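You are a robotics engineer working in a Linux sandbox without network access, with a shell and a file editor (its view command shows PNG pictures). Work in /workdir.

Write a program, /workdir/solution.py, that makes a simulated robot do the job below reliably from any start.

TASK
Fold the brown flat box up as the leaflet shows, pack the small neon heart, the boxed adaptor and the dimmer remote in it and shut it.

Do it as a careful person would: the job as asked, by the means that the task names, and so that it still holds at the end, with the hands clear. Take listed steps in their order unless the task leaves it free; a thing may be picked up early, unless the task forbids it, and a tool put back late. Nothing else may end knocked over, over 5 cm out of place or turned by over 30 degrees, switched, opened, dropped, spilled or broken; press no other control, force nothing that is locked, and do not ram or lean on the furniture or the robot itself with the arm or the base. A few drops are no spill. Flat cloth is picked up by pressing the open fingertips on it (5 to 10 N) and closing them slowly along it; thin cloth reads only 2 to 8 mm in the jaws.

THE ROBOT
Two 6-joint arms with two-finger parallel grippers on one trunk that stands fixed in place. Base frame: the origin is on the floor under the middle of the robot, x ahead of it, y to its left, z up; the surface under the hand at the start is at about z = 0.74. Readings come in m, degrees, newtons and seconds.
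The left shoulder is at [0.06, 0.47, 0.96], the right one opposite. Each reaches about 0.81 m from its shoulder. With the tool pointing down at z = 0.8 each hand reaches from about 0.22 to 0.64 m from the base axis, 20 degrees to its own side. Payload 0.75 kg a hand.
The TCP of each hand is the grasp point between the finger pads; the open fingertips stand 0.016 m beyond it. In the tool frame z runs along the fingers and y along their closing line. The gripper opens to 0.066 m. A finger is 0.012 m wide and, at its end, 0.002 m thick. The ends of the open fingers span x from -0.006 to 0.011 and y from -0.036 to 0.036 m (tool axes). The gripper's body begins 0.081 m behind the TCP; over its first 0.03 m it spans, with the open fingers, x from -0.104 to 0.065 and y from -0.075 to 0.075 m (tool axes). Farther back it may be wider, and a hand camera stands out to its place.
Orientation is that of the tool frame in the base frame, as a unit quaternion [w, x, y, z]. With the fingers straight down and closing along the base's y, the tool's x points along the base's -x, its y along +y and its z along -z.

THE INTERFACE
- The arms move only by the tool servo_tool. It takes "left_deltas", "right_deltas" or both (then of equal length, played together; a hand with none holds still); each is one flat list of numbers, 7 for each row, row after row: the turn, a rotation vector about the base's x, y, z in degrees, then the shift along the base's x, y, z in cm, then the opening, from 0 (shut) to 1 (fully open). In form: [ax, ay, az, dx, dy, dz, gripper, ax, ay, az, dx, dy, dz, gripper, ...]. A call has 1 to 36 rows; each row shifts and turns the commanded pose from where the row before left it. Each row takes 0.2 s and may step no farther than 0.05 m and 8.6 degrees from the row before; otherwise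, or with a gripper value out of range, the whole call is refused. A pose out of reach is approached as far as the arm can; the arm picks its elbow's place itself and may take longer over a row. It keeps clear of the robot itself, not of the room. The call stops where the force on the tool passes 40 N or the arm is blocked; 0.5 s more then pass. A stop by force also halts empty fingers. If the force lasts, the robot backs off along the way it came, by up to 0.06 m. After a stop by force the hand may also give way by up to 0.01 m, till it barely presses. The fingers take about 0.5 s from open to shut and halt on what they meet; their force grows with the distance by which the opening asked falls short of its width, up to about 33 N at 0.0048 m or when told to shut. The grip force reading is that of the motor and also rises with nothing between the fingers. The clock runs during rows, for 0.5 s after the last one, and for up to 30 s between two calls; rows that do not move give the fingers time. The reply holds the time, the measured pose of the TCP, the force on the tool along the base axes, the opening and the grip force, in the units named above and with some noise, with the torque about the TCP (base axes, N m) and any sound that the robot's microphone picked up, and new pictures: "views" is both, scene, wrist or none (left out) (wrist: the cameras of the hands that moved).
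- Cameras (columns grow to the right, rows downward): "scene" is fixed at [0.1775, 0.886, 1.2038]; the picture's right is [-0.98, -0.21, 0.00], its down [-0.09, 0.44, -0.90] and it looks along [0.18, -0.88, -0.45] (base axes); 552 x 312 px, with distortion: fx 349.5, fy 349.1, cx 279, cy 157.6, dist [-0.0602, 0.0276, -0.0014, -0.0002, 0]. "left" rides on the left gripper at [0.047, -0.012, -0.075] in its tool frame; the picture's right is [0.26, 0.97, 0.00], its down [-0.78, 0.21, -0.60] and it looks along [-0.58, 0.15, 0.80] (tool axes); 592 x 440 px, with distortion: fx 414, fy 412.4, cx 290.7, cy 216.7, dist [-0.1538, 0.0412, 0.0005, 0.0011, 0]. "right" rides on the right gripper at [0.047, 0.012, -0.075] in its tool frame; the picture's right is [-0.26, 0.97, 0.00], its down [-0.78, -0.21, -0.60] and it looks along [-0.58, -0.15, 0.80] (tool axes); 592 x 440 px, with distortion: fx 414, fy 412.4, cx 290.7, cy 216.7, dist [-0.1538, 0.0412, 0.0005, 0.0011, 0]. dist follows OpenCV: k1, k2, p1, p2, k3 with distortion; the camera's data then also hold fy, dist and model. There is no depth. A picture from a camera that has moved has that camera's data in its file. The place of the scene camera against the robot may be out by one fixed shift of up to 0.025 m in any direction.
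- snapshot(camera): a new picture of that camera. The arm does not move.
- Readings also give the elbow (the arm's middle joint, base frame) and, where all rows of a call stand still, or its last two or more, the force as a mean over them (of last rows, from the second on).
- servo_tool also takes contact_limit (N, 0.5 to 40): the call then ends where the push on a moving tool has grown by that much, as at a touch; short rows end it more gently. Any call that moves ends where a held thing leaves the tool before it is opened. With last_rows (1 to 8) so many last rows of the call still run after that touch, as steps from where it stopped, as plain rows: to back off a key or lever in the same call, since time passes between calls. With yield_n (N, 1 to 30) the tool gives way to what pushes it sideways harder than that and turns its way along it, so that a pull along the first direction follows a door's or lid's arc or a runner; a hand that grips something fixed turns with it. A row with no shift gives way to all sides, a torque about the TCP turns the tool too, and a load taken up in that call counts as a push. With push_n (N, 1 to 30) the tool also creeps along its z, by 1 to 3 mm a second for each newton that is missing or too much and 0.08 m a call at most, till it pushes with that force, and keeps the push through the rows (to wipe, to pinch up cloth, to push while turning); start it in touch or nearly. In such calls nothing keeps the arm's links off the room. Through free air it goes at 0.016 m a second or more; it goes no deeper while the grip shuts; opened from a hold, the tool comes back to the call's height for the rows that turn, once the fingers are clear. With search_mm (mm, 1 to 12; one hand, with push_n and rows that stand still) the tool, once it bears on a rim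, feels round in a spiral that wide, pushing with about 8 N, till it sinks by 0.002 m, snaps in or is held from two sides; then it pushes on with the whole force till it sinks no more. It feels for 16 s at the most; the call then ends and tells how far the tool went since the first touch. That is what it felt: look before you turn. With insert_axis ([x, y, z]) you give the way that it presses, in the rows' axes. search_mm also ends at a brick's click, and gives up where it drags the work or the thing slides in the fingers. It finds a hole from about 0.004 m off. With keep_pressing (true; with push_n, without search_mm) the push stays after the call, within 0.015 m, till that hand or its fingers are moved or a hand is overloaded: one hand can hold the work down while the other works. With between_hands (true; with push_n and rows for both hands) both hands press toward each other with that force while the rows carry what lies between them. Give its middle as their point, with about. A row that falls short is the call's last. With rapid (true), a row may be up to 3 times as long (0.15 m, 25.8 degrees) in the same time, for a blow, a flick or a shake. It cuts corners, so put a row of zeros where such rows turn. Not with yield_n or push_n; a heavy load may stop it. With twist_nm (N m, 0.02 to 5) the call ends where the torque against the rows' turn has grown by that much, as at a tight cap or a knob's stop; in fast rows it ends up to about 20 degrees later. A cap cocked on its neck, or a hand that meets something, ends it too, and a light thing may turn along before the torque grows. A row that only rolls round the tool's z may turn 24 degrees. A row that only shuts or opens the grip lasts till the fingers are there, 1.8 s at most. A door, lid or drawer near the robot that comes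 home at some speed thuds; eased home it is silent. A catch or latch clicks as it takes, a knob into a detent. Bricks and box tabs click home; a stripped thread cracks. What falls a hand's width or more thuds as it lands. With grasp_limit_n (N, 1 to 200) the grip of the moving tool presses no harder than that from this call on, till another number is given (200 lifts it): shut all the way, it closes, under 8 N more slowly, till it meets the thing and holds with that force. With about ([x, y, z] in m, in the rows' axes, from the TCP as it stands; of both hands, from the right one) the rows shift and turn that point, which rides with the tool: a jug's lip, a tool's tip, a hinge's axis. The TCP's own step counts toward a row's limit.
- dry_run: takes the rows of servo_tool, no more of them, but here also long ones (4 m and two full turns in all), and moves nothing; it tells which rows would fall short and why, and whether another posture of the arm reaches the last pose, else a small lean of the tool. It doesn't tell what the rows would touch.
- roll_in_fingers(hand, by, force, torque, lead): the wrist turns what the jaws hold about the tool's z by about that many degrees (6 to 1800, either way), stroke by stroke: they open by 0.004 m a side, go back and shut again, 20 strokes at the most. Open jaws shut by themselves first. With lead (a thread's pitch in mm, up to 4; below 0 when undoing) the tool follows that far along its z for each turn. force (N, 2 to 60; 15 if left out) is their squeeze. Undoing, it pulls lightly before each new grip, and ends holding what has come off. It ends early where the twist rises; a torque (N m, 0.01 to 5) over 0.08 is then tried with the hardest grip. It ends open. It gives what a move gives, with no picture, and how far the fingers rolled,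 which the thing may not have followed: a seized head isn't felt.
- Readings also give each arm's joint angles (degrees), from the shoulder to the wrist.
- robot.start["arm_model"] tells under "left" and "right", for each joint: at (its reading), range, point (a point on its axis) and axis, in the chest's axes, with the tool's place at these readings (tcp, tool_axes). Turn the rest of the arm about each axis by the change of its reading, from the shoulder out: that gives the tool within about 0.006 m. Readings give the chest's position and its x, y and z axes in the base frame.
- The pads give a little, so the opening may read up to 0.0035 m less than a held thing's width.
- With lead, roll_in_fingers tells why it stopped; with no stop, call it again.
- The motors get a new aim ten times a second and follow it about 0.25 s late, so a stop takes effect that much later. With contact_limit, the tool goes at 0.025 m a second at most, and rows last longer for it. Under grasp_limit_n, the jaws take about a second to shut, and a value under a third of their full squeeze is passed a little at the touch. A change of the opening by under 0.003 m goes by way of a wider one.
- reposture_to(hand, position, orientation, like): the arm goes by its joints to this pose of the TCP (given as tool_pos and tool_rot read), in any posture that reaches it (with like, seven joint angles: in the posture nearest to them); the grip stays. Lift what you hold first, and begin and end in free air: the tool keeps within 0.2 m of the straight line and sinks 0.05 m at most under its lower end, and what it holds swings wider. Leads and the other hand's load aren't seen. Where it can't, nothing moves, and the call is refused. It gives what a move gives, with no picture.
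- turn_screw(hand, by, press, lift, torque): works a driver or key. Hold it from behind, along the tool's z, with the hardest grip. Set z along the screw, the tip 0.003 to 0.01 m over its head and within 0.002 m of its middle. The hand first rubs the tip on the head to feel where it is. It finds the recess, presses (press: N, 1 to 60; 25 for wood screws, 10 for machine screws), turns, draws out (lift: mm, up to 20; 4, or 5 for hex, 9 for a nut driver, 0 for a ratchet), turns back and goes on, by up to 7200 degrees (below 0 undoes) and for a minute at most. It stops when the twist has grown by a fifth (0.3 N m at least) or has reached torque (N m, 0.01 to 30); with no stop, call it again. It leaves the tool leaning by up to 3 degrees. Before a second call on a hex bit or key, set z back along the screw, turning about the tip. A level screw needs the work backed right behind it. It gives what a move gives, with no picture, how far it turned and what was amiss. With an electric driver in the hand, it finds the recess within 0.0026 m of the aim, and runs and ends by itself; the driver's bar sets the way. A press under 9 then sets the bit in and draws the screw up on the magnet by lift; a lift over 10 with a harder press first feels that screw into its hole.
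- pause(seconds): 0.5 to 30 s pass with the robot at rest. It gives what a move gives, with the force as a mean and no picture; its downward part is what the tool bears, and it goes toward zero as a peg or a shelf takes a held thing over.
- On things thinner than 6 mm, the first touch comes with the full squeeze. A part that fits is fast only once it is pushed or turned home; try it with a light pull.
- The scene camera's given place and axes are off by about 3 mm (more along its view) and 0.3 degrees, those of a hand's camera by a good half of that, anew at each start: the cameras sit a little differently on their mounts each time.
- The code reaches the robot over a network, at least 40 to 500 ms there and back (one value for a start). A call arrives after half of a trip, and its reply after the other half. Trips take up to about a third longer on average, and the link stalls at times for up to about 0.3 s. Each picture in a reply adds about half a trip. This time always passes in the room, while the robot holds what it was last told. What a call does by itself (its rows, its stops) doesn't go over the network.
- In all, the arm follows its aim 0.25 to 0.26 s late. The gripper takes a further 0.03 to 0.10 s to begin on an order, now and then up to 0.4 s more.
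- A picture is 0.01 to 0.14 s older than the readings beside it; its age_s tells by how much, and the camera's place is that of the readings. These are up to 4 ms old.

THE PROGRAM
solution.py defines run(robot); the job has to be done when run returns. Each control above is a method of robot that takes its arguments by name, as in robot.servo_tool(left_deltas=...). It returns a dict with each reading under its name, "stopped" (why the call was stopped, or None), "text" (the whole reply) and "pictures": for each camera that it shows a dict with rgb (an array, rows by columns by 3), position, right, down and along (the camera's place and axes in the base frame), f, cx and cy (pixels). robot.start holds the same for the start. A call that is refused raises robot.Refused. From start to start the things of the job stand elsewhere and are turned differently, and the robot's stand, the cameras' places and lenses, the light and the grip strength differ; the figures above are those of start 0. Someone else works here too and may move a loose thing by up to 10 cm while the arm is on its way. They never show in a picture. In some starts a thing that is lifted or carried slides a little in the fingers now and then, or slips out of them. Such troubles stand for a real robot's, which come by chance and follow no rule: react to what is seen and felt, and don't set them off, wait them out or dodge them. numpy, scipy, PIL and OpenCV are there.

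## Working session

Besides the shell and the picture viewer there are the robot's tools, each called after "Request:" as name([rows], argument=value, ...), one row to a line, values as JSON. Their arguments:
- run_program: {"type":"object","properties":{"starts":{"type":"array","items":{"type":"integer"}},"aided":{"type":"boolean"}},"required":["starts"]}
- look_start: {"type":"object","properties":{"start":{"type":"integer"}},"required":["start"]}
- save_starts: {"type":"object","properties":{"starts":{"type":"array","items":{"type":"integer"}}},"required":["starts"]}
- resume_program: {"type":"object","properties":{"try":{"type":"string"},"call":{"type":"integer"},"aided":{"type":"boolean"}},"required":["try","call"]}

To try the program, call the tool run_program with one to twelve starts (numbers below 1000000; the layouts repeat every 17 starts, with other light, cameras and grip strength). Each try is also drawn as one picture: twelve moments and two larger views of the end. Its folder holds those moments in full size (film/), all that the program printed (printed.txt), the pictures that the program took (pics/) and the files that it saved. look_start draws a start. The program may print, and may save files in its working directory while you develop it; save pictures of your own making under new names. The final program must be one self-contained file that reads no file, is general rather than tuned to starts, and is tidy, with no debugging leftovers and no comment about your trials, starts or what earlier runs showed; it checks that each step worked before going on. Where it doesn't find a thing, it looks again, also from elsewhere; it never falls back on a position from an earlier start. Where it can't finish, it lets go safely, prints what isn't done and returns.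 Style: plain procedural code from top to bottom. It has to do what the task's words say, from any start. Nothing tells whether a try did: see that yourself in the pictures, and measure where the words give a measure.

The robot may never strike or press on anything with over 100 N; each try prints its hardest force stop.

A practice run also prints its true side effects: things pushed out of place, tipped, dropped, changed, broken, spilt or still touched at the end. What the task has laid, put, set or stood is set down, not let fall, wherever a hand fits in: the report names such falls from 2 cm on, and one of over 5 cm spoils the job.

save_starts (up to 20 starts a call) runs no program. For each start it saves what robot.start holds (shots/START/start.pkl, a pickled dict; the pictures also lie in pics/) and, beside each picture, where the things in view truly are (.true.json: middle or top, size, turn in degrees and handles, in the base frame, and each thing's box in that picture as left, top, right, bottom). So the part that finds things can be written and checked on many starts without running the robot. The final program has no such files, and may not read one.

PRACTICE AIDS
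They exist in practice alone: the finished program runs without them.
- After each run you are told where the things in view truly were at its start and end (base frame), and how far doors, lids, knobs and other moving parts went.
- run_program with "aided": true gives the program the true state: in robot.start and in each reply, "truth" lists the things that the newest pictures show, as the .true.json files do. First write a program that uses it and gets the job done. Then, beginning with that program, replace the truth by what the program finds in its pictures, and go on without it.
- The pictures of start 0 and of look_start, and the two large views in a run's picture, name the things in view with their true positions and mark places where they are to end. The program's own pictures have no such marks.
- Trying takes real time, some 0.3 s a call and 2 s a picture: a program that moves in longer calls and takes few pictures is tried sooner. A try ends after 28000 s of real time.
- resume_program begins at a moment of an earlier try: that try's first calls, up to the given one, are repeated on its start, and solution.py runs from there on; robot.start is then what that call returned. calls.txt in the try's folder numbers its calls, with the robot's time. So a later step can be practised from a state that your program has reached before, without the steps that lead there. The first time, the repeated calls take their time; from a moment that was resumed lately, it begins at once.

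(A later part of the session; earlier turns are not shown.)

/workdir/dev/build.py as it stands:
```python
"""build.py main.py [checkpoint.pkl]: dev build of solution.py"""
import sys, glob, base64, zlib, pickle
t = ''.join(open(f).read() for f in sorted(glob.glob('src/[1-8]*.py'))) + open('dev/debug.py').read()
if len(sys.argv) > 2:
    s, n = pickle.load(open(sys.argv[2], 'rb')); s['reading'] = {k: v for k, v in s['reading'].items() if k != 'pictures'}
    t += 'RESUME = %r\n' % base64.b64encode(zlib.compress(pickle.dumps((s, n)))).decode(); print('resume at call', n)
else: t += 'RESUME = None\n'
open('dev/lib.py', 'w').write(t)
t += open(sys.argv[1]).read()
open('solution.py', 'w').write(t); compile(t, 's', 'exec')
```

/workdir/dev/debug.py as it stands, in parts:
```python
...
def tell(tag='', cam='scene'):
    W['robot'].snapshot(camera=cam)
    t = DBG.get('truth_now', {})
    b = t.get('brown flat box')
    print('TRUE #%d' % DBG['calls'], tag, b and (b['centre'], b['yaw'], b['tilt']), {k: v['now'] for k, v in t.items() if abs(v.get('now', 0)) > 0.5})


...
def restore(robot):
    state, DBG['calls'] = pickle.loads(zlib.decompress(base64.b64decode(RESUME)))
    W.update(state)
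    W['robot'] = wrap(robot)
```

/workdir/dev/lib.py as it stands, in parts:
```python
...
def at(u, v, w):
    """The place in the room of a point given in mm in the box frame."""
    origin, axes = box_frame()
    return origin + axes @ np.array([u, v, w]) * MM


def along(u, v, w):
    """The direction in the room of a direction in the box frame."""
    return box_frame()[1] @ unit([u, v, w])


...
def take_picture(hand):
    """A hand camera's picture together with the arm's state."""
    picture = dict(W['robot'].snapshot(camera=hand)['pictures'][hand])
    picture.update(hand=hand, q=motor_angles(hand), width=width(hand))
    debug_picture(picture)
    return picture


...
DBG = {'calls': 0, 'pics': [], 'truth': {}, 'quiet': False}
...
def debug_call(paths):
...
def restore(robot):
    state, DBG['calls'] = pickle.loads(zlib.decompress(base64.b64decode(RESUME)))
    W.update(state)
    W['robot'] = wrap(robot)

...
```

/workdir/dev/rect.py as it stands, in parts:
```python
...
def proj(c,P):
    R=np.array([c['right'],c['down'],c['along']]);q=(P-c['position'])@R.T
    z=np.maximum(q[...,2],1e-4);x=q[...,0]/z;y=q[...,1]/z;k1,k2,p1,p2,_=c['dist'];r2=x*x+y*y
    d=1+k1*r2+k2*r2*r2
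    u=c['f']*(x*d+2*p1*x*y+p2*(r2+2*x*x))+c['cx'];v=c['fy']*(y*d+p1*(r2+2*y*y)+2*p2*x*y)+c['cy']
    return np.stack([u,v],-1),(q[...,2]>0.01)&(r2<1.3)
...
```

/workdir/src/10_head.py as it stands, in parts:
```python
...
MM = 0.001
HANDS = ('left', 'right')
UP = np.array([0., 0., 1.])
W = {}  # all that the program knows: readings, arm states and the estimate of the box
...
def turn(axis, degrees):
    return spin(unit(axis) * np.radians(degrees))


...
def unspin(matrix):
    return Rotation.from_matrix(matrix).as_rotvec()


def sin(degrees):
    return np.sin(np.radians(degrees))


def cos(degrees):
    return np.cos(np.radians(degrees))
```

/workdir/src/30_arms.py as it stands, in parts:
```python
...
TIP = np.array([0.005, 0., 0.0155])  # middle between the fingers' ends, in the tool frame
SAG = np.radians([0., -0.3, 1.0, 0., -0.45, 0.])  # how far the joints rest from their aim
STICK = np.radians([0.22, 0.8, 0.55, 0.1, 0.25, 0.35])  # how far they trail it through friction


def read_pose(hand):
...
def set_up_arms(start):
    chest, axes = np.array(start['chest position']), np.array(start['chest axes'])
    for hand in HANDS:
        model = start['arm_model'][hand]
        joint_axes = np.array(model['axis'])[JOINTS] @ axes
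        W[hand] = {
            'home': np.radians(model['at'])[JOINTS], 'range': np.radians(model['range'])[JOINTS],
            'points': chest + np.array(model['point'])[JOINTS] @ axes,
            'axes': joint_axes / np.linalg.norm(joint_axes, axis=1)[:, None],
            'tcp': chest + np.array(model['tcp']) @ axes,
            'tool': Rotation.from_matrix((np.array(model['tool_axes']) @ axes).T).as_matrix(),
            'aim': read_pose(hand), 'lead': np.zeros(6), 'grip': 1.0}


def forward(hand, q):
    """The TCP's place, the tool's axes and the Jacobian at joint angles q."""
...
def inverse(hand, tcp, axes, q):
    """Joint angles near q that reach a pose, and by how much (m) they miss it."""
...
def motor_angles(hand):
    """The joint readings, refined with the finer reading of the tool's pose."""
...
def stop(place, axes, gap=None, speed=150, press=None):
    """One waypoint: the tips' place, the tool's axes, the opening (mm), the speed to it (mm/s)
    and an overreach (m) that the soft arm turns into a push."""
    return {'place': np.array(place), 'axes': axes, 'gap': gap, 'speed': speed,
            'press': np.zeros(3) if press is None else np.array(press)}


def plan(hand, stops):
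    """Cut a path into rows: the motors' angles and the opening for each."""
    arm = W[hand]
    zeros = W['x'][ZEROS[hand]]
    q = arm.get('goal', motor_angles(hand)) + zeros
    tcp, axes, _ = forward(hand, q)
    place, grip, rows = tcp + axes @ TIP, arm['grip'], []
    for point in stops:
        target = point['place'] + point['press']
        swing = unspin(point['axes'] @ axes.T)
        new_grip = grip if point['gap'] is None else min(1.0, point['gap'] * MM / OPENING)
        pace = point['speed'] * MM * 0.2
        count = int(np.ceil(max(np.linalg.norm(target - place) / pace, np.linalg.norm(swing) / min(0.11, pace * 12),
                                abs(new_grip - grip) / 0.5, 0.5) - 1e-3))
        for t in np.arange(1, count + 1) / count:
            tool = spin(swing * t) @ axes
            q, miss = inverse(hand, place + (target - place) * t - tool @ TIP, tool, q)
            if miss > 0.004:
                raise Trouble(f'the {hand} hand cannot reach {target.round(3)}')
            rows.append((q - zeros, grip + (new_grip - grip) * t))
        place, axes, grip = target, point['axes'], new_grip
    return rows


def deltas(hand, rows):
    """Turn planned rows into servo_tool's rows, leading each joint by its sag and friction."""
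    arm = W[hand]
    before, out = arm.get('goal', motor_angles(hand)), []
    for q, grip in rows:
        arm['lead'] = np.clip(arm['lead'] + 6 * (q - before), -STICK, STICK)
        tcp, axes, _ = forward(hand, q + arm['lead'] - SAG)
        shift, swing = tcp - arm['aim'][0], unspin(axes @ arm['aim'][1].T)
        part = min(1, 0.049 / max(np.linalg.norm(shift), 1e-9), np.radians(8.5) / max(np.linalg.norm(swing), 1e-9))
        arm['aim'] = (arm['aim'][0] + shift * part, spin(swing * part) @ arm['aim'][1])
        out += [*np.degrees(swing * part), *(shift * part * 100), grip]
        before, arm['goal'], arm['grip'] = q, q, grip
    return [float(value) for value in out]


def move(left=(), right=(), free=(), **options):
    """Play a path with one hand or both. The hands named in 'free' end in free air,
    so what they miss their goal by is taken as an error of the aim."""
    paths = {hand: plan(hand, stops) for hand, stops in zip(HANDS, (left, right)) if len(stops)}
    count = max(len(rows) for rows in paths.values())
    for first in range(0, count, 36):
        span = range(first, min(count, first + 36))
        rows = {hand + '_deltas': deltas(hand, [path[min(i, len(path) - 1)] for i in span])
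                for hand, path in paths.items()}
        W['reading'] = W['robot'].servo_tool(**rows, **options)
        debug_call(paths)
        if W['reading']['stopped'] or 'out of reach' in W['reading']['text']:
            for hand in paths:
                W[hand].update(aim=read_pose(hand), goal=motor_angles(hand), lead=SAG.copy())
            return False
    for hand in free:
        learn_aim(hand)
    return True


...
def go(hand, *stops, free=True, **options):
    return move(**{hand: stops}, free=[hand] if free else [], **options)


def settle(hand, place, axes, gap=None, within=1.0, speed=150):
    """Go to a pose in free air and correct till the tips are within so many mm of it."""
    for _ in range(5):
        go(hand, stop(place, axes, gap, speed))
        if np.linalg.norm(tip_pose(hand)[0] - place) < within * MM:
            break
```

```bash
cd /workdir; cat > dev/e5.py <<'EOF'
T = tool_axes
def dry(hand, tcp, axes):
    p, A = W[hand]['aim']
    r = W['robot'].dry_run(**{hand + '_deltas': [float(v) for v in [*np.degrees(unspin(axes @ A.T)), 0, 0, 0, 1, 0, 0, 0, *((tcp - p) * 100), 1]]})
    return r['text']
def run(robot):
    restore(robot); DBG['quiet'] = True
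    go('right', stop([0.33, -0.25, 1.0], T([0, 0, -1], [0, 1, 0])))
    go('left', stop([0.38, 0.15, 0.85], T([0, 0, -1], [0, 1, 0])))
    for name, A in [('y', T([0, 0, -1], [0, 1, 0])), ('x', T([0, 0, -1], [1, 0, 0])), ('x20', T([sin(20), 0, -cos(20)], [1, 0, 0])), ('x40', T([sin(40), 0, -cos(40)], [1, 0, 0])), ('ytilt', T([0, -1, -1], [1, 0, 0]))]:
        out = []
        for z in (0.70, 0.73, 0.756, 0.77, 0.79, 0.82):
            lo, hi = 0.1, 0.356
            for k in range(6):
                m = (lo + hi) / 2; t = dry('left', np.array([m, 0.15, z]), A)
                if 'every row' in t: hi = m
                else: lo = m; why = t
            out.append(round(hi, 3))
        print(name, out)
    print(why)
    for h, A, p in (('left', T([0, 0, -1], [0, 1, 0]), at(0, 30, 3)), ('right', T([0.3, 0.8, -1], [-1, 0, 0]), at(0, -60, 3))):
        go(h, stop(p + UP * 0.03, A, 40)); D = []
        for d in [(0, 0, 0), (0, 0, -6), (0, 0, -12), (0, 0, -20), (8, 0, -20), (-8, 0, -20), (0, 8, -20), (0, -8, -20), (6, 6, -20), (-6, -6, -20), (6, -6, -20), (-6, 6, -20), (0, 0, -20), (0, 0, -10)]:
            go(h, stop(p + np.array(d) * MM, turn(UP, np.random.uniform(-4, 4)) @ A, speed=60), free=False); r = W['reading'] = W['robot'].pause(seconds=0.5)
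            q = motor_angles(h); qc = inverse(h, *W[h]['aim'], q)[0]; tau = forward(h, q)[2].T @ np.r_[r[h + '_force'], r[h + '_ft_torque']]
            D.append([np.degrees(q - qc), tau])
        D = np.array(D)
        for j in range(6): print(h, j, np.polyfit(D[:, 0, j], D[:, 1, j], 1), D[:, 0, j].std().round(2), np.corrcoef(D[:, 0, j], D[:, 1, j])[0, 1].round(2))
        go(h, stop(p + UP * 0.05, A), stop([0.33, 0.35 if h == 'left' else -0.25, 0.95], A))
EOF
python3 dev/build.py dev/e5.py runs/006_start4/ck_cal.pkl
cat > tmp/t.py <<'EOF'
import sys;sys.path.insert(0,'dev')
from rect import *
ims=[]
for s in (10,13,16,11):
    c=pickle.load(open(f'shots/{s}/start.pkl','rb'))['pictures']['scene'];im=cv2.resize((255*(c['rgb']/255)**0.6).astype('u1'),None,fx=1.5,fy=1.5,interpolation=cv2.INTER_CUBIC)
    for x,z,col in((0.16,0.833,(255,0,0)),(0.16,0.783,(0,255,0)),(0.2,0.74,(0,0,255)),(0.25,0.74,(0,255,255))):
        p,ok=proj(c,np.array([[x,y,z] for y in np.arange(-0.7,0.701,0.025)]))
        for a in p[ok]:cv2.circle(im,(int(a[0]*1.5),int(a[1]*1.5)),1,col,-1)
    ims.append(im)
cv2.imwrite('tmp/a.png',np.vstack([np.hstack(ims[:2]),np.hstack(ims[2:])])[...,::-1])
EOF
python3 tmp/t.py
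```

```text
resume at call 18
```

Request:
resume_program(try="006_start4", call=18)

```text
start 4: the program ran to its end; ended at 136 s after 242 calls; force stops 0; side effects: none; picture: runs/009_start4/film.png
truly, at the start (base frame, m): brown flat box middle [0.391, 0.135, 0.741], turned -10.0 degrees; small neon heart middle [0.578, -0.184, 0.749], turned 95.0 degrees; brown flat box inside top [0.391, 0.137, 0.743], turned -10.0 degrees; boxed adaptor middle [0.445, -0.15, 0.752], turned -106.0 degrees; dimmer remote middle [0.322, -0.143, 0.748], turned -102.0 degrees; slotted deck middle [0.475, -0.35, 0.773], turned -90.0 degrees; brown flat box left side middle [0.27, 0.156, 0.741], turned to 0.0 degrees (shut 90.0, open 0.0); pink light bar middle [0.34, -0.355, 0.749], turned -90.0 degrees; deck rest middle [0.475, -0.35, 0.75], turned -90.0 degrees; brown flat box left front ear middle [0.252, 0.05, 0.741], turned to -0.0 degrees (shut 90.0, open 0.0); brown flat box front wall middle [0.373, 0.028, 0.741], turned to -0.0 degrees (shut 90.0, open 0.0); green light bar middle [0.295, -0.355, 0.749], turned -90.0 degrees; brown flat box wall top middle [0.368, -0.001, 0.741], turned to -0.0 degrees (shut 90.0, open 0.0); brown flat box left back ear middle [0.288, 0.262, 0.741], turned to 0.0 degrees (shut 90.0, open 0.0); brown flat box back wall middle [0.409, 0.242, 0.741], turned to -0.0 degrees (shut 90.0, open 0.0); blue light bar middle [0.25, -0.355, 0.749], turned -90.0 degrees
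truly, at the end (base frame, m): brown flat box middle [0.407, 0.138, 0.742], turned -10.0 degrees; small neon heart middle [0.578, -0.184, 0.749], turned 95.0 degrees; brown flat box inside top [0.407, 0.14, 0.743], turned -10.0 degrees; boxed adaptor middle [0.445, -0.15, 0.752], turned -106.0 degrees; dimmer remote middle [0.322, -0.143, 0.748], turned -102.0 degrees; brown flat box left lid wing middle [0.333, 0.369, 0.742], turned to 0.1 degrees (shut 90.0, open 0.0); brown flat box left back ear middle [0.304, 0.265, 0.742], turned to 0.2 degrees (shut 90.0, open 0.0); pink light bar middle [0.34, -0.355, 0.749], turned -90.0 degrees; green light bar middle [0.295, -0.355, 0.749], turned -90.0 degrees; brown flat box lid middle [0.443, 0.346, 0.741], turned to 0.0 degrees (shut 90.0, open 0.0); blue light bar middle [0.25, -0.355, 0.749], turned -90.0 degrees; brown flat box back wall middle [0.425, 0.245, 0.742], turned to -0.0 degrees (shut 90.0, open 0.0); brown flat box lid flap middle [0.46, 0.443, 0.742], turned to 0.0 degrees (shut 90.0, open 0.0); slotted deck middle [0.475, -0.35, 0.773], turned -90.0 degrees; deck rest middle [0.475, -0.35, 0.75], turned -90.0 degrees; brown flat box left side middle [0.286, 0.159, 0.742], turned to 0.2 degrees (shut 90.0, open 0.0)
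truly, parts that move: brown flat box left side turns from 90 (shut) to 0 (open) degrees: 0 at the start, 0 to 0.3 on the way, 0.2 at the end; brown flat box left front ear turns from 90 (shut) to 0 (open) degrees: -0 at the start, -0 to 0.6 on the way, 0.5 at the end; brown flat box front wall turns from 90 (shut) to 0 (open) degrees: -0 at the start, -0 to 1 on the way, 0.1 at the end; brown flat box wall top turns from 90 (shut) to 0 (open) degrees: -0 at the start, -0.1 to -0 on the way, -0.1 at the end; brown flat box left back ear turns from 90 (shut) to 0 (open) degrees: 0 at the start, 0 to 0.2 on the way, 0.2 at the end; brown flat box back wall turns from 90 (shut) to 0 (open) degrees: -0 at the start, -0 to 0.2 on the way, -0 at the end; brown flat box inner wall turns from 90 (shut) to 0 (open) degrees: -0 at the start, -0 to -0 on the way, -0 at the end; brown flat box right front ear turns from 90 (shut) to 0 (open) degrees: -0 at the start, -0 to 0.2 on the way, 0.2 at the end
y [0.244, 0.244, 0.232, 0.204, 0.196, 0.188]
x [0.252, 0.252, 0.236, 0.236, 0.232, 0.22]
x20 [0.28, 0.28, 0.28, 0.272, 0.252, 0.232]
x40 [0.32, 0.308, 0.3, 0.3, 0.3, 0.256]
ytilt [0.256, 0.256, 0.252, 0.252, 0.24, 0.228]
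left hand would fall short: row 2 (row 2: the arm would meet the robot's body; short by 0.005 m and 0.0 degrees; no clear posture reaches the last pose from here; it does with the tool turned by [0.0, 10.0, -11.0] degrees about the base axes)
left 0 [ 1.284 -0.013] 0.67 0.95
left 1 [2.791 0.105] 1.01 0.92
left 2 [ 2.407 -3.818] 0.72 0.84
left 3 [ 0.803 -0.25 ] 0.27 0.66
left 4 [2.297 1.364] 0.71 0.89
left 5 [0.226 0.076] 0.46 0.81
right 0 [1.699 0.007] 0.48 0.84
right 1 [ 2.919 -0.089] 0.75 0.91
right 2 [ 1.625 -4.466] 0.54 0.83
right 3 [0.032 0.31 ] 0.56 0.14
right 4 [1.874 0.585] 0.26 0.73
right 5 [0.012 0.171] 0.62 0.19
```

View /workdir/tmp/a.png

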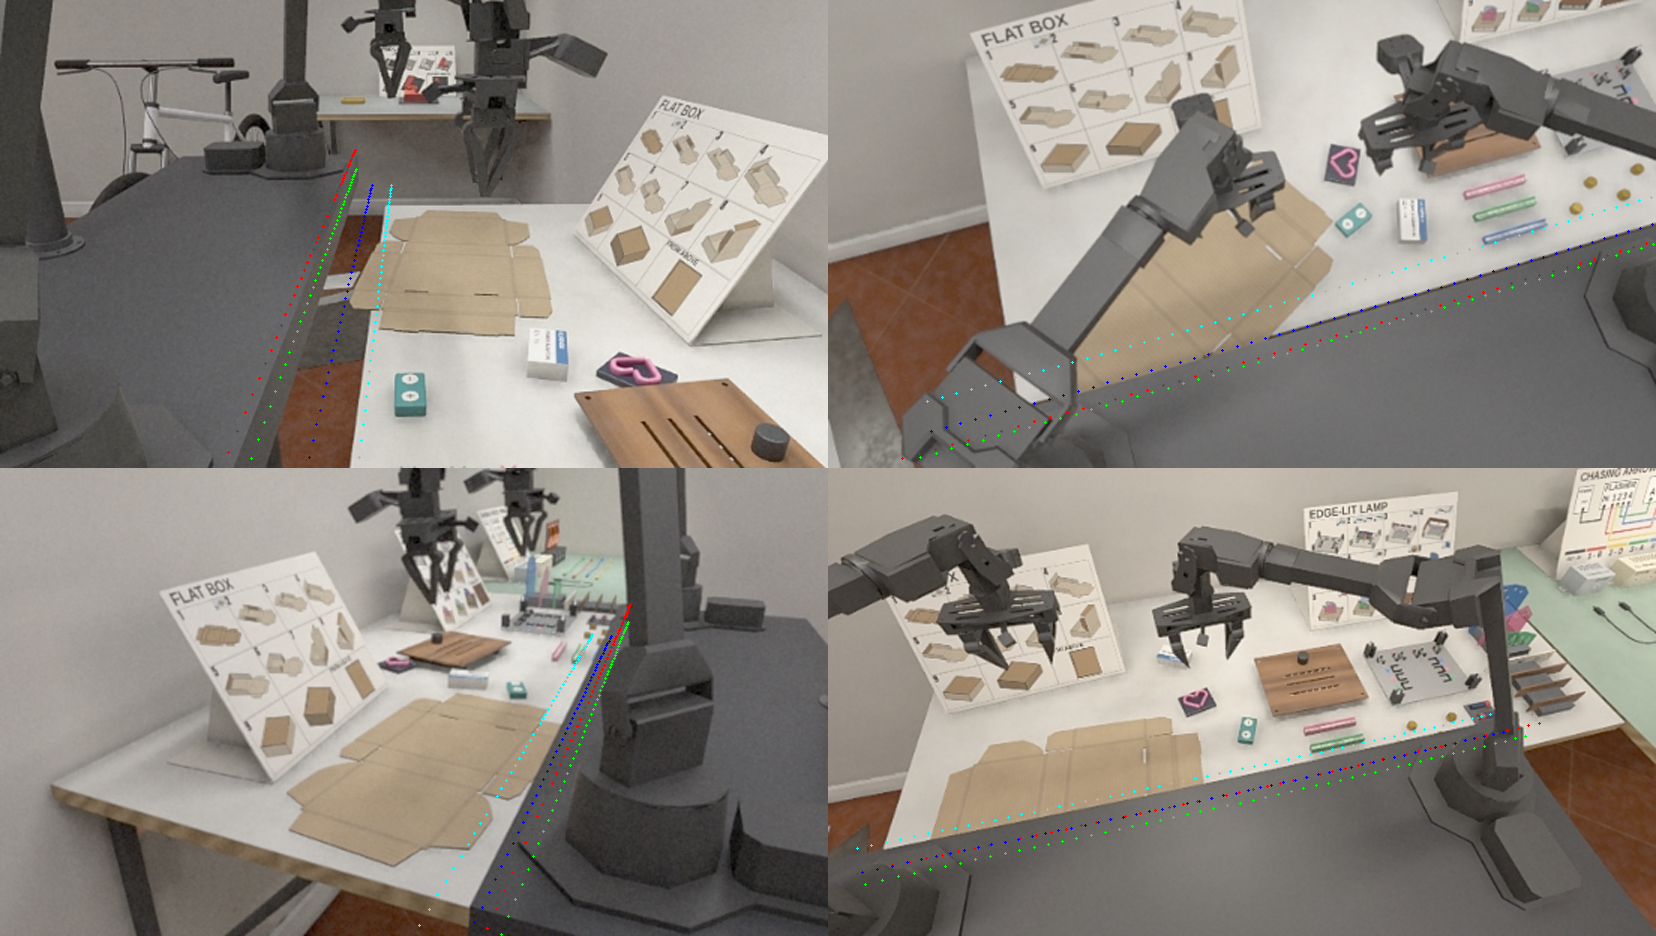

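```bash
cd /workdir
python3 - <<'EOF'
s=open('src/30_arms.py').read()
s=s.replace("""# how far they trail it through friction
""","""# how far they trail it through friction
STIFFNESS = np.degrees([1.5, 2.9, 2.3, 0.8, 2.2, 0.25])  # N m per radian
""")
s=s.replace("'lead': np.zeros(6), 'grip': 1.0}","'lead': np.zeros(6), 'grip': 1.0, 'press': np.zeros(3)}")
s=s.replace("and an overreach (m) that the soft arm turns into a push.","and the force (N) with which the tips press there.")
s=s.replace("place, grip, rows = tcp + axes @ TIP, arm['grip'], []","place, grip, press, rows = tcp + axes @ TIP, arm['grip'], arm['press'], []")
s=s.replace("target = point['place'] + point['press']","target = point['place']")
s=s.replace("abs(new_grip - grip) / 0.5, 0.5) - 1e-3))","abs(new_grip - grip) / 0.5, np.linalg.norm(point['press'] - press) / 6, 0.5) - 1e-3))")
s=s.replace("rows.append((q - zeros, grip + (new_grip - grip) * t))","rows.append((q - zeros, grip + (new_grip - grip) * t, press + (point['press'] - press) * t))")
s=s.replace("place, axes, grip = target, point['axes'], new_grip","place, axes, grip, press = target, point['axes'], new_grip, point['press']")
s=s.replace("""    for q, grip in rows:
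""","""    for q, grip, press in rows:
""")
s=s.replace("""        tcp, axes, _ = forward(hand, q + arm['lead'] - SAG)
        shift,""","""        _, axes, jacobian = forward(hand, q)
        torques = jacobian.T @ np.r_[press, np.cross(axes @ TIP, press)]
        tcp, axes, _ = forward(hand, q + arm['lead'] - SAG + torques / STIFFNESS)
        shift,""")
s=s.replace("before, arm['goal'], arm['grip'] = q, q, grip","before = q\n        arm.update(goal=q, grip=grip, press=press)")
s=s.replace("lead=SAG.copy())","lead=SAG.copy(), press=np.zeros(3))")
s=s.replace("the motors' angles and the opening for each.","the motors' angles, the opening and the force for each.")
open('src/30_arms.py','w').write(s)
s=open('dev/debug.py').read()
s=s.replace("    W.update(state)\n","    W.update(state)\n    for h in HANDS: W[h].setdefault('press', np.zeros(3))\n")
open('dev/debug.py','w').write(s)
EOF
cat > dev/e4.py <<'EOF'
T = tool_axes
def run(robot):
    restore(robot)
    A = T(along(0, 0.9, -1), along(-1, 0, 0))
    settle('right', at(0, -65, 12), A, 50, 2)
    go('right', stop(at(0, -65, 6), A, speed=30), stop(at(0, -65, 6), A, press=-UP * 12), free=False)
    def fin(u, w, tilt, gap=66, v=30, f=(0, 0), **k):
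        A = T(along(sin(tilt), 0, -cos(tilt)), along(1, 0, 0))
        return stop(at(-u, v, w) + A[:, 1] * gap / 2 * MM, A, gap, press=along(1, 0, 0) * f[0] - UP * f[1], **k)
    t = 10
    go('left', fin(160, 100, t))
    s = fin(156, 8, t); settle('left', s['place'], s['axes'], within=2)
    go('left', fin(156, 0, t, speed=30, f=(0, 2)), free=False)
    go('left', fin(149.7, 0, t, speed=20, f=(0, 2)), fin(149.7, 0, t, f=(5, 1)), free=False); tell('pushed')
    for a in (10, 20, 30, 45):
        go('left', fin(96.5 + 53 * cos(a), 53 * sin(a), t, speed=20, f=(5 * cos(a), 0)), free=False); tell(a)
    take_picture('left')
    go('left', fin(165, 30, t, speed=30), free=False); tell('released')
EOF
python3 dev/build.py dev/e4.py runs/006_start4/ck_cal.pkl
```

```text
resume at call 18
```

Request:
resume_program(try="006_start4", call=18, aided=true)

```text
start 4: the program ran to its end; ended at 48 s after 19 calls; force stops 0; side effects: order box is still touched; picture: runs/010_start4/film.png
truly, at the start (base frame, m): brown flat box middle [0.391, 0.135, 0.741], turned -10.0 degrees; small neon heart middle [0.578, -0.184, 0.749], turned 95.0 degrees; brown flat box inside top [0.391, 0.137, 0.743], turned -10.0 degrees; boxed adaptor middle [0.445, -0.15, 0.752], turned -106.0 degrees; dimmer remote middle [0.322, -0.143, 0.748], turned -102.0 degrees; slotted deck middle [0.475, -0.35, 0.773], turned -90.0 degrees; brown flat box left side middle [0.27, 0.156, 0.741], turned to 0.0 degrees (shut 90.0, open 0.0); pink light bar middle [0.34, -0.355, 0.749], turned -90.0 degrees; deck rest middle [0.475, -0.35, 0.75], turned -90.0 degrees; brown flat box left front ear middle [0.252, 0.05, 0.741], turned to -0.0 degrees (shut 90.0, open 0.0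); brown flat box front wall middle [0.373, 0.028, 0.741], turned to -0.0 degrees (shut 90.0, open 0.0); green light bar middle [0.295, -0.355, 0.749], turned -90.0 degrees; brown flat box wall top middle [0.368, -0.001, 0.741], turned to -0.0 degrees (shut 90.0, open 0.0); brown flat box left back ear middle [0.288, 0.262, 0.741], turned to 0.0 degrees (shut 90.0, open 0.0); brown flat box back wall middle [0.409, 0.242, 0.741], turned to -0.0 degrees (shut 90.0, open 0.0); blue light bar middle [0.25, -0.355, 0.749], turned -90.0 degrees
truly, at the end (base frame, m): brown flat box middle [0.391, 0.135, 0.741], turned -10.0 degrees; small neon heart middle [0.578, -0.184, 0.749], turned 95.0 degrees; brown flat box inside top [0.392, 0.137, 0.743], turned -10.0 degrees; boxed adaptor middle [0.445, -0.15, 0.752], turned -106.0 degrees; dimmer remote middle [0.322, -0.143, 0.748], turned -102.0 degrees; brown flat box front wall middle [0.373, 0.028, 0.741], turned to 0.0 degrees (shut 90.0, open 0.0); brown flat box left side middle [0.27, 0.156, 0.742], turned to 0.5 degrees (shut 90.0, open 0.0); brown flat box wall top middle [0.368, -0.001, 0.742], turned to -0.0 degrees (shut 90.0, open 0.0); brown flat box inner wall middle [0.363, -0.03, 0.742], turned to -0.0 degrees (shut 90.0, open 0.0); brown flat box left back ear middle [0.289, 0.262, 0.742], turned to 0.0 degrees (shut 90.0, open 0.0); brown flat box right front ear middle [0.494, 0.008, 0.742], turned to 0.0 degrees (shut 90.0, open 0.0); brown flat box left front ear middle [0.252, 0.05, 0.742], turned to 0.0 degrees (shut 90.0, open 0.0); brown flat box right side middle [0.513, 0.114, 0.742], turned to 0.0 degrees (shut 90.0, open 0.0); brown flat box back wall middle [0.41, 0.242, 0.741], turned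 to 0.0 degrees (shut 90.0, open 0.0); brown flat box left lid wing middle [0.317, 0.366, 0.742], turned to 0.0 degrees (shut 90.0, open 0.0); brown flat box right back ear middle [0.531, 0.22, 0.742], turned to -0.0 degrees (shut 90.0, open 0.0)
truly, parts that move: brown flat box left side turns from 90 (shut) to 0 (open) degrees: 0 at the start, 0 to 0.5 on the way, 0.5 at the end; brown flat box left front ear turns from 90 (shut) to 0 (open) degrees: -0 at the start, -0 to -0 on the way, 0 at the end; brown flat box front wall turns from 90 (shut) to 0 (open) degrees: -0 at the start, -0 to -0 on the way, 0 at the end; brown flat box wall top turns from 90 (shut) to 0 (open) degrees: -0 at the start, -0 to -0 on the way, -0 at the end; brown flat box left back ear turns from 90 (shut) to 0 (open) degrees: 0 at the start, 0 to 0 on the way, 0 at the end; brown flat box back wall turns from 90 (shut) to 0 (open) degrees: -0 at the start, -0 to -0 on the way, 0 at the end; brown flat box inner wall turns from 90 (shut) to 0 (open) degrees: -0 at the start, -0 to -0 on the way, -0 at the end; brown flat box right front ear turns from 90 (shut) to 0 (open) degrees: -0 at the start, -0 to -0 on the way, 0 at the end
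#19 t29 r [ -1.4 -66.4  10.6] e[-1.4 -1.4 -1.4] F[-2. -3.  1.] w50.2
#20 t30 r [ -0.6 -64.1  12.1] e[-0.6  0.9  0.1] F[-2. -4.  1.] w50.2
#21 t31 r [  0.4 -63.8   5.8] e[ 0.4  1.2 -0.2] F[ 2.  1. 18.] w49.8
#22 t35 l [-127.9   32.   103.6] e[-0.4  2.  -2.1] F[0. 1. 1.] w66.0
#23 t36 l [-123.9   30.6   12.9] e[-0.4  0.6 -0.9] F[ 1. -1.  1.] w66.0
#24 t38 l [-124.4   30.7    7.2] e[-0.9  0.7  1.5] F[-2.  2. 20.] w66.0
#25 t39 l [-114.4   29.7    7.5] e[ 2.8 -0.3  1.8] F[-7.  2.  2.] w66.0
TRUE #26 pushed ([0.391, 0.135, 0.741], -10.0, 0) {}
#27 t40 l [-107.6   29.    21.5] e[ 8.6 -1.   6.6] F[-0.  1. -2.] w66.0
TRUE #28 10 ([0.391, 0.135, 0.741], -10.0, 0) {}
#29 t42 l [-105.5   28.4   30.4] e[ 8.3 -1.6  6.6] F[-0.  1. -2.] w66.0
TRUE #30 20 ([0.391, 0.135, 0.741], -10.0, 0) {}
#31 t43 l [-103.1   28.8   37.7] e[ 6.8 -1.2  5.5] F[-1. -1. -2.] w66.0
TRUE #32 30 ([0.391, 0.135, 0.741], -10.0, 0) {}
#33 t45 l [-95.7  29.1  48.4] e[ 5.8 -0.9  5.2] F[ 0.  1. -3.] w66.0
TRUE #34 45 ([0.391, 0.135, 0.741], -10.0, 0) {}
#36 t48 l [-132.5   29.4   38.9] e[ 0.  -0.6  3.2] F[ 2. -2. -2.] w66.0
TRUE #37 released ([0.391, 0.135, 0.741], -10.0, 0) {}
```

```bash
cd /workdir; cat > dev/e4.py <<'EOF'
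T = tool_axes
def run(robot):
    restore(robot)
    A = T(along(0, 0.9, -1), along(-1, 0, 0))
    settle('right', at(0, -65, 12), A, 50, 2)
    go('right', stop(at(0, -65, 6), A, speed=30), stop(at(0, -65, 6), A, press=-UP * 12), free=False)
    def fin(u, w, tilt, gap=66, v=30, f=(0, 0), **k):
        A = T(along(sin(tilt), 0, -cos(tilt)), along(1, 0, 0))
        return stop(at(-u, v, w) + A[:, 1] * gap / 2 * MM, A, gap, press=along(1, 0, 0) * f[0] - UP * f[1], **k)
    t = 10
    go('left', fin(160, 100, t))
    s = fin(157, 8, t); settle('left', s['place'], s['axes'], within=2)
    for w in (4, 2, 0, -1): go('left', fin(157, w, t, speed=30), free=False)
    W['reading'] = W['robot'].pause(seconds=1); debug_call(['left']); take_picture('left')
    for u in (154, 152, 150, 148, 146, 144): go('left', fin(u, -1, t, speed=30), free=False); take_picture('left')
    for w in (1, 3, 5, 8): go('left', fin(144, w, t, speed=30), free=False); take_picture('left')
    tell()
EOF
python3 dev/build.py dev/e4.py runs/006_start4/ck_cal.pkl
cat > dev/pv.py <<'EOF'
"""pv.py run cols scale [crop x0,y0,x1,y1] [calls...]: montage of the program's pictures"""
import sys,glob,pickle,cv2,numpy as np
run,cols,sc=glob.glob('runs/%s*'%sys.argv[1])[0],int(sys.argv[2]),float(sys.argv[3]);a=sys.argv[4:]
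crop=[int(v) for v in a.pop(0).split(',')] if a and ',' in a[0] else [0,0,592,440]
ims=[]
for f in sorted(glob.glob(run+'/pic_*.pkl')):
    n=int(f[-7:-4])
    if a and str(n) not in a: continue
    im=pickle.load(open(f,'rb'))['picture']['rgb'][crop[1]:crop[3],crop[0]:crop[2]]
    im=cv2.resize((255*(im/255)**0.8).astype('u1'),None,fx=sc,fy=sc,interpolation=cv2.INTER_CUBIC if sc>1 else cv2.INTER_AREA);cv2.putText(im,str(n),(4,16),0,0.55,(255,255,0),2);ims.append(im)
H=max(i.shape[0] for i in ims);Wd=max(i.shape[1] for i in ims);ims=[np.pad(i,((0,H-i.shape[0]),(0,Wd-i.shape[1]),(0,0))) for i in ims]
while len(ims)%cols:ims.append(ims[0]*0)
cv2.imwrite('tmp/a.png',np.vstack([np.hstack(ims[i:i+cols]) for i in range(0,len(ims),cols)])[...,::-1])
EOF
```

```text
resume at call 18
```

Request:
resume_program(try="006_start4", call=18, aided=true)

```text
start 4: the program ran to its end; ended at 53 s after 32 calls; force stops 0; side effects: order box is still touched; picture: runs/011_start4/film.png
truly, at the start (base frame, m): brown flat box middle [0.391, 0.135, 0.741], turned -10.0 degrees; small neon heart middle [0.578, -0.184, 0.749], turned 95.0 degrees; brown flat box inside top [0.391, 0.137, 0.743], turned -10.0 degrees; boxed adaptor middle [0.445, -0.15, 0.752], turned -106.0 degrees; dimmer remote middle [0.322, -0.143, 0.748], turned -102.0 degrees; slotted deck middle [0.475, -0.35, 0.773], turned -90.0 degrees; brown flat box left side middle [0.27, 0.156, 0.741], turned to 0.0 degrees (shut 90.0, open 0.0); pink light bar middle [0.34, -0.355, 0.749], turned -90.0 degrees; deck rest middle [0.475, -0.35, 0.75], turned -90.0 degrees; brown flat box left front ear middle [0.252, 0.05, 0.741], turned to -0.0 degrees (shut 90.0, open 0.0); brown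 flat box front wall middle [0.373, 0.028, 0.741], turned to -0.0 degrees (shut 90.0, open 0.0); green light bar middle [0.295, -0.355, 0.749], turned -90.0 degrees; brown flat box wall top middle [0.368, -0.001, 0.741], turned to -0.0 degrees (shut 90.0, open 0.0); brown flat box left back ear middle [0.288, 0.262, 0.741], turned to 0.0 degrees (shut 90.0, open 0.0); brown flat box back wall middle [0.409, 0.242, 0.741], turned to -0.0 degrees (shut 90.0, open 0.0); blue light bar middle [0.25, -0.355, 0.749], turned -90.0 degrees
truly, at the end (base frame, m): brown flat box middle [0.391, 0.135, 0.741], turned -10.0 degrees; small neon heart middle [0.578, -0.184, 0.749], turned 95.0 degrees; brown flat box inside top [0.392, 0.137, 0.743], turned -10.0 degrees; boxed adaptor middle [0.445, -0.15, 0.752], turned -106.0 degrees; dimmer remote middle [0.322, -0.143, 0.748], turned -102.0 degrees; brown flat box left side middle [0.27, 0.156, 0.741], turned to 0.0 degrees (shut 90.0, open 0.0); brown flat box front wall middle [0.373, 0.028, 0.741], turned to 0.0 degrees (shut 90.0, open 0.0); brown flat box wall top middle [0.368, -0.001, 0.742], turned to -0.0 degrees (shut 90.0, open 0.0); brown flat box left back ear middle [0.288, 0.262, 0.742], turned to 0.0 degrees (shut 90.0, open 0.0); brown flat box inner wall middle [0.363, -0.03, 0.742], turned to -0.0 degrees (shut 90.0, open 0.0); brown flat box right front ear middle [0.494, 0.008, 0.742], turned to 0.0 degrees (shut 90.0, open 0.0); brown flat box left front ear middle [0.252, 0.05, 0.741], turned to 0.0 degrees (shut 90.0, open 0.0); brown flat box right side middle [0.513, 0.114, 0.741], turned to 0.0 degrees (shut 90.0, open 0.0); brown flat box back wall middle [0.41, 0.242, 0.741], turned to 0.0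 degrees (shut 90.0, open 0.0); brown flat box left lid wing middle [0.317, 0.366, 0.742], turned to 0.0 degrees (shut 90.0, open 0.0); brown flat box right back ear middle [0.531, 0.22, 0.742], turned to -0.0 degrees (shut 90.0, open 0.0)
truly, parts that move: brown flat box left side turns from 90 (shut) to 0 (open) degrees: 0 at the start, 0 to 0.1 on the way, 0 at the end; brown flat box left front ear turns from 90 (shut) to 0 (open) degrees: -0 at the start, -0 to -0 on the way, 0 at the end; brown flat box front wall turns from 90 (shut) to 0 (open) degrees: -0 at the start, -0 to -0 on the way, 0 at the end; brown flat box wall top turns from 90 (shut) to 0 (open) degrees: -0 at the start, -0 to -0 on the way, -0 at the end; brown flat box left back ear turns from 90 (shut) to 0 (open) degrees: 0 at the start, 0 to 0 on the way, 0 at the end; brown flat box back wall turns from 90 (shut) to 0 (open) degrees: -0 at the start, -0 to -0 on the way, 0 at the end; brown flat box inner wall turns from 90 (shut) to 0 (open) degrees: -0 at the start, -0 to -0 on the way, -0 at the end; brown flat box right front ear turns from 90 (shut) to 0 (open) degrees: -0 at the start, -0 to -0 on the way, 0 at the end
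#19 t29 r [ -1.4 -66.4  10.6] e[-1.4 -1.4 -1.4] F[-2. -3.  1.] w50.2
#20 t30 r [ -0.6 -64.1  12.1] e[-0.6  0.9  0.1] F[-2. -4.  1.] w50.2
#21 t31 r [  0.3 -64.    5.8] e[ 0.3  1.  -0.2] F[ 2.  1. 18.] w49.8
#22 t35 l [-130.    33.5  102.4] e[-2.5  3.5 -3.3] F[-1.  2.  0.] w66.0
#23 t36 l [-123.1   28.9   13.8] e[ 1.4 -1.1  0. ] F[0. 0. 0.] w66.0
#24 t37 l [-124.    29.5    9.4] e[ 0.6 -0.6 -0.3] F[ 1. -1.  1.] w66.0
#25 t38 l [-124.8   30.1    7.9] e[-0.3  0.1  0.2] F[0. 0. 1.] w66.0
#26 t39 l [-124.9   30.3    7.4] e[-0.4  0.3  1.7] F[-1.  1.  8.] w66.0
#27 t40 l [-124.9   30.3    7.4] e[-0.3  0.3  2.7] F[-1.  1. 13.] w66.0
#28 t42 l [-125.    30.4    7.4] e[-0.5  0.4  2.7] F[-1.  2. 14.] w66.0
#30 t43 l [-124.8   29.6    7. ] e[-3.3 -0.4  2.3] F[-8.  3. 10.] w66.0
#32 t44 l [-124.8   29.5    7. ] e[-5.3 -0.5  2.3] F[-9.  5. 14.] w66.0
#34 t45 l [-124.8   29.4    6.9] e[-7.3 -0.6  2.2] F[-12.   6.  17.] w66.0
#36 t46 l [-124.7   29.2    7.1] e[-9.2 -0.8  2.4] F[-13.   6.  20.] w66.0
#38 t47 l [-124.7   29.     7. ] e[-11.2  -1.    2.3] F[-16.   8.  22.] w66.0
#40 t48 l [-124.5   28.6    6.9] e[-13.   -1.4   2.2] F[-16.   9.  23.] w66.0
#42 t49 l [-114.5   27.7    9.3] e[-3.  -2.3  2.6] F[-5.  0. -0.] w66.0
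#44 t50 l [-114.4   27.7    9.5] e[-2.9 -2.3  0.8] F[-3. -1. -3.] w66.0
#46 t52 l [-111.7   28.5   12.3] e[-0.2 -1.5  1.6] F[-0.  0. -2.] w66.0
#48 t53 l [-110.9   28.1   16.4] e[ 0.6 -1.9  2.6] F[-0.  0. -3.] w66.0
TRUE #50  ([0.391, 0.135, 0.741], -10.0, 0) {}
```

```bash
cd /workdir; python3 dev/pv.py 011 4 1.5 60,0,300,200
```

```text
(no output)
```

View /workdir/tmp/a.png

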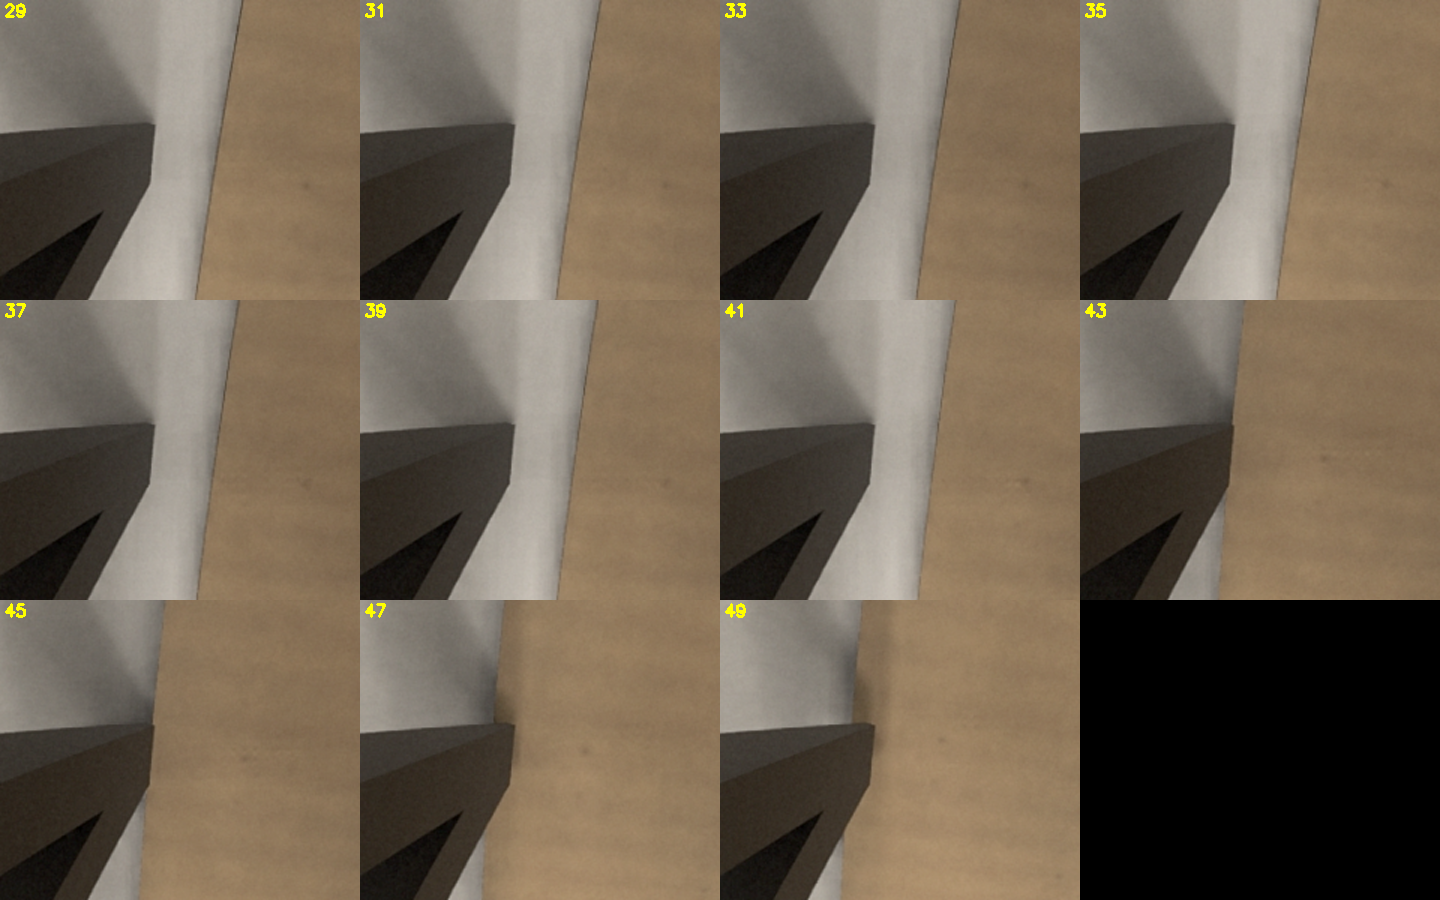

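```bash
cd /workdir; cat > dev/e4.py <<'EOF'
T = tool_axes
def run(robot):
    restore(robot)
    A = T(along(0, 0.9, -1), along(-1, 0, 0))
    settle('right', at(10, -30, 12), A, 50, 2)
    go('right', stop(at(10, -30, 6), A, speed=30), stop(at(10, -30, 6), A, press=-UP * 14), free=False)
    def fin(u, w, tilt, gap=66, v=0, f=(0, 0), **k):
        A = T(along(sin(tilt), -0.3, -cos(tilt)), along(1, 0, 0))
        return stop(at(-u, v, w) + A[:, 1] * gap / 2 * MM, A, gap, press=along(1, 0, 0) * f[0] - UP * f[1], **k)
    t = 10
    go('left', fin(160, 100, t))
    s = fin(153, 10, t); settle('left', s['place'], s['axes'], within=2)
    for w in (6, 4, 3): go('left', fin(153, w, t, speed=30), free=False)
    take_picture('left')
    s = fin(153, 3, t)
    for g in (58, 50, 46): go('left', stop(s['place'], s['axes'], g), free=False)
    take_picture('left'); tell()
    for a in (5, 10, 20, 30):
        go('left', fin(96.5 + 46.5 * cos(a), 4.7 + 50 * sin(a), t, 46, speed=20), free=False); tell(a)
    take_picture('left')
    go('left', fin(165, 30, t, 46, speed=30), free=False); tell('released')
EOF
python3 dev/build.py dev/e4.py runs/006_start4/ck_cal.pkl
```

```text
resume at call 18
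```

Request:
resume_program(try="006_start4", call=18, aided=true)

```text
start 4: the program ran to its end; ended at 54 s after 28 calls; force stops 0; side effects: order box is still touched; picture: runs/012_start4/film.png
truly, at the start (base frame, m): brown flat box middle [0.391, 0.135, 0.741], turned -10.0 degrees; small neon heart middle [0.578, -0.184, 0.749], turned 95.0 degrees; brown flat box inside top [0.391, 0.137, 0.743], turned -10.0 degrees; boxed adaptor middle [0.445, -0.15, 0.752], turned -106.0 degrees; dimmer remote middle [0.322, -0.143, 0.748], turned -102.0 degrees; slotted deck middle [0.475, -0.35, 0.773], turned -90.0 degrees; brown flat box left side middle [0.27, 0.156, 0.741], turned to 0.0 degrees (shut 90.0, open 0.0); pink light bar middle [0.34, -0.355, 0.749], turned -90.0 degrees; deck rest middle [0.475, -0.35, 0.75], turned -90.0 degrees; brown flat box left front ear middle [0.252, 0.05, 0.741], turned to -0.0 degrees (shut 90.0, open 0.0); brown flat box front wall middle [0.373, 0.028, 0.741], turned to -0.0 degrees (shut 90.0, open 0.0); green light bar middle [0.295, -0.355, 0.749], turned -90.0 degrees; brown flat box wall top middle [0.368, -0.001, 0.741], turned to -0.0 degrees (shut 90.0, open 0.0); brown flat box left back ear middle [0.288, 0.262, 0.741], turned to 0.0 degrees (shut 90.0, open 0.0); brown flat box back wall middle [0.409, 0.242, 0.741], turned to -0.0 degrees (shut 90.0, open 0.0); blue light bar middle [0.25, -0.355, 0.749], turned -90.0 degrees
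truly, at the end (base frame, m): brown flat box middle [0.392, 0.135, 0.741], turned -10.0 degrees; small neon heart middle [0.578, -0.184, 0.749], turned 95.0 degrees; brown flat box inside top [0.392, 0.137, 0.743], turned -10.0 degrees; boxed adaptor middle [0.445, -0.15, 0.752], turned -106.0 degrees; dimmer remote middle [0.322, -0.143, 0.748], turned -102.0 degrees; brown flat box left side middle [0.27, 0.156, 0.742], turned to 0.0 degrees (shut 90.0, open 0.0); brown flat box front wall middle [0.374, 0.028, 0.741], turned to 0.0 degrees (shut 90.0, open 0.0); brown flat box wall top middle [0.368, -0.001, 0.742], turned to -0.0 degrees (shut 90.0, open 0.0); brown flat box left front ear middle [0.252, 0.05, 0.742], turned to 0.0 degrees (shut 90.0, open 0.0); brown flat box right side middle [0.513, 0.114, 0.741], turned to 0.0 degrees (shut 90.0, open 0.0); brown flat box left back ear middle [0.289, 0.262, 0.742], turned to 0.0 degrees (shut 90.0, open 0.0); brown flat box inner wall middle [0.364, -0.03, 0.742], turned to -0.0 degrees (shut 90.0, open 0.0); brown flat box right front ear middle [0.495, 0.008, 0.742], turned to 0.0 degrees (shut 90.0, open 0.0); brown flat box back wall middle [0.41, 0.242, 0.741], turned to 0.0 degrees (shut 90.0, open 0.0); brown flat box right back ear middle [0.531, 0.22, 0.742], turned to 0.0 degrees (shut 90.0, open 0.0); brown flat box left lid wing middle [0.317, 0.366, 0.742], turned to -0.0 degrees (shut 90.0, open 0.0)
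truly, parts that move: brown flat box left side turns from 90 (shut) to 0 (open) degrees: 0 at the start, 0 to 0 on the way, 0 at the end; brown flat box left front ear turns from 90 (shut) to 0 (open) degrees: -0 at the start, -0 to -0 on the way, 0 at the end; brown flat box front wall turns from 90 (shut) to 0 (open) degrees: -0 at the start, -0 to -0 on the way, 0 at the end; brown flat box wall top turns from 90 (shut) to 0 (open) degrees: -0 at the start, -0 to -0 on the way, -0 at the end; brown flat box left back ear turns from 90 (shut) to 0 (open) degrees: 0 at the start, 0 to 0 on the way, 0 at the end; brown flat box back wall turns from 90 (shut) to 0 (open) degrees: -0 at the start, -0 to -0 on the way, 0 at the end; brown flat box inner wall turns from 90 (shut) to 0 (open) degrees: -0 at the start, -0 to -0 on the way, -0 at the end; brown flat box right front ear turns from 90 (shut) to 0 (open) degrees: -0 at the start, -0 to -0 on the way, 0 at the end
#19 t29 r [  7.7 -32.2   8.4] e[-2.3 -2.2 -3.6] F[-2. -3.  1.] w50.2
#20 t30 r [  9.1 -27.8  11.9] e[-0.9  2.2 -0.1] F[-2. -4.  1.] w50.2
#21 t31 r [ 10.8 -31.6   9. ] e[ 0.8 -1.6 -3. ] F[ 2.  5. -3.] w50.2
#22 t32 r [ 10.6 -29.5  12.7] e[0.6 0.5 0.7] F[ 2.  3. -3.] w50.2
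#23 t34 r [ 10.3 -31.    5.7] e[ 0.3 -1.  -0.3] F[ 4.  4. 18.] w49.8
#24 t38 l [-128.6    3.3  102.1] e[-1.1  1.7 -3.1] F[-2.  2.  0.] w66.0
#25 t39 l [-123.3    3.6   15.2] e[-2.9  2.  -0.1] F[0. 0. 1.] w66.0
#26 t40 l [-119.6    0.2   15.3] e[ 0.9 -1.4  0.1] F[-2.  3.  1.] w66.0
#27 t41 l [-120.     1.8   11.3] e[0.4 0.1 0. ] F[-2.  2.  1.] w66.0
#28 t42 l [-120.     1.1    9.3] e[ 0.5 -0.6  0. ] F[-2.  0.  2.] w66.0
#29 t42 l [-119.3    0.5    8. ] e[ 1.1 -1.1 -0.2] F[-1.  2.  2.] w66.0
#31 t44 l [-118.8   -2.2    8.6] e[ 1.6 -3.8  0.3] F[-2.  1. -0.] w58.1
#32 t44 l [-121.9   -3.9    8. ] e[-1.4 -5.5 -0.2] F[-2. -0.  1.] w50.2
#33 t46 l [-123.2   -4.4    7.9] e[-2.7 -6.  -0.4] F[-4.  2.  1.] w46.9
TRUE #35  ([0.392, 0.135, 0.741], -10.0, 0) {}
#36 t47 l [-121.4   -3.6   14.5] e[-1.3 -4.7  1.8] F[-1.  1. -3.] w46.2
TRUE #37 5 ([0.392, 0.135, 0.741], -10.0, 0) {}
#38 t48 l [-117.4   -2.5   19.7] e[ 2.2 -3.6  2.7] F[-1.  0. -3.] w46.2
TRUE #39 10 ([0.392, 0.135, 0.741], -10.0, 0) {}
#40 t50 l [-116.1   -0.4   27.6] e[ 1.4 -1.5  2.2] F[-1.  0. -2.] w46.2
TRUE #41 20 ([0.392, 0.135, 0.741], -10.0, 0) {}
#42 t51 l [-112.9    0.3   35.4] e[ 1.2 -0.8  2.1] F[-1.  0. -1.] w46.2
TRUE #43 30 ([0.392, 0.135, 0.741], -10.0, 0) {}
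#45 t54 l [-139.8    0.1   36.3] e[ 2.5 -1.   2.6] F[ 3. -2. -2.] w46.2
TRUE #46 released ([0.392, 0.135, 0.741], -10.0, 0) {}
```

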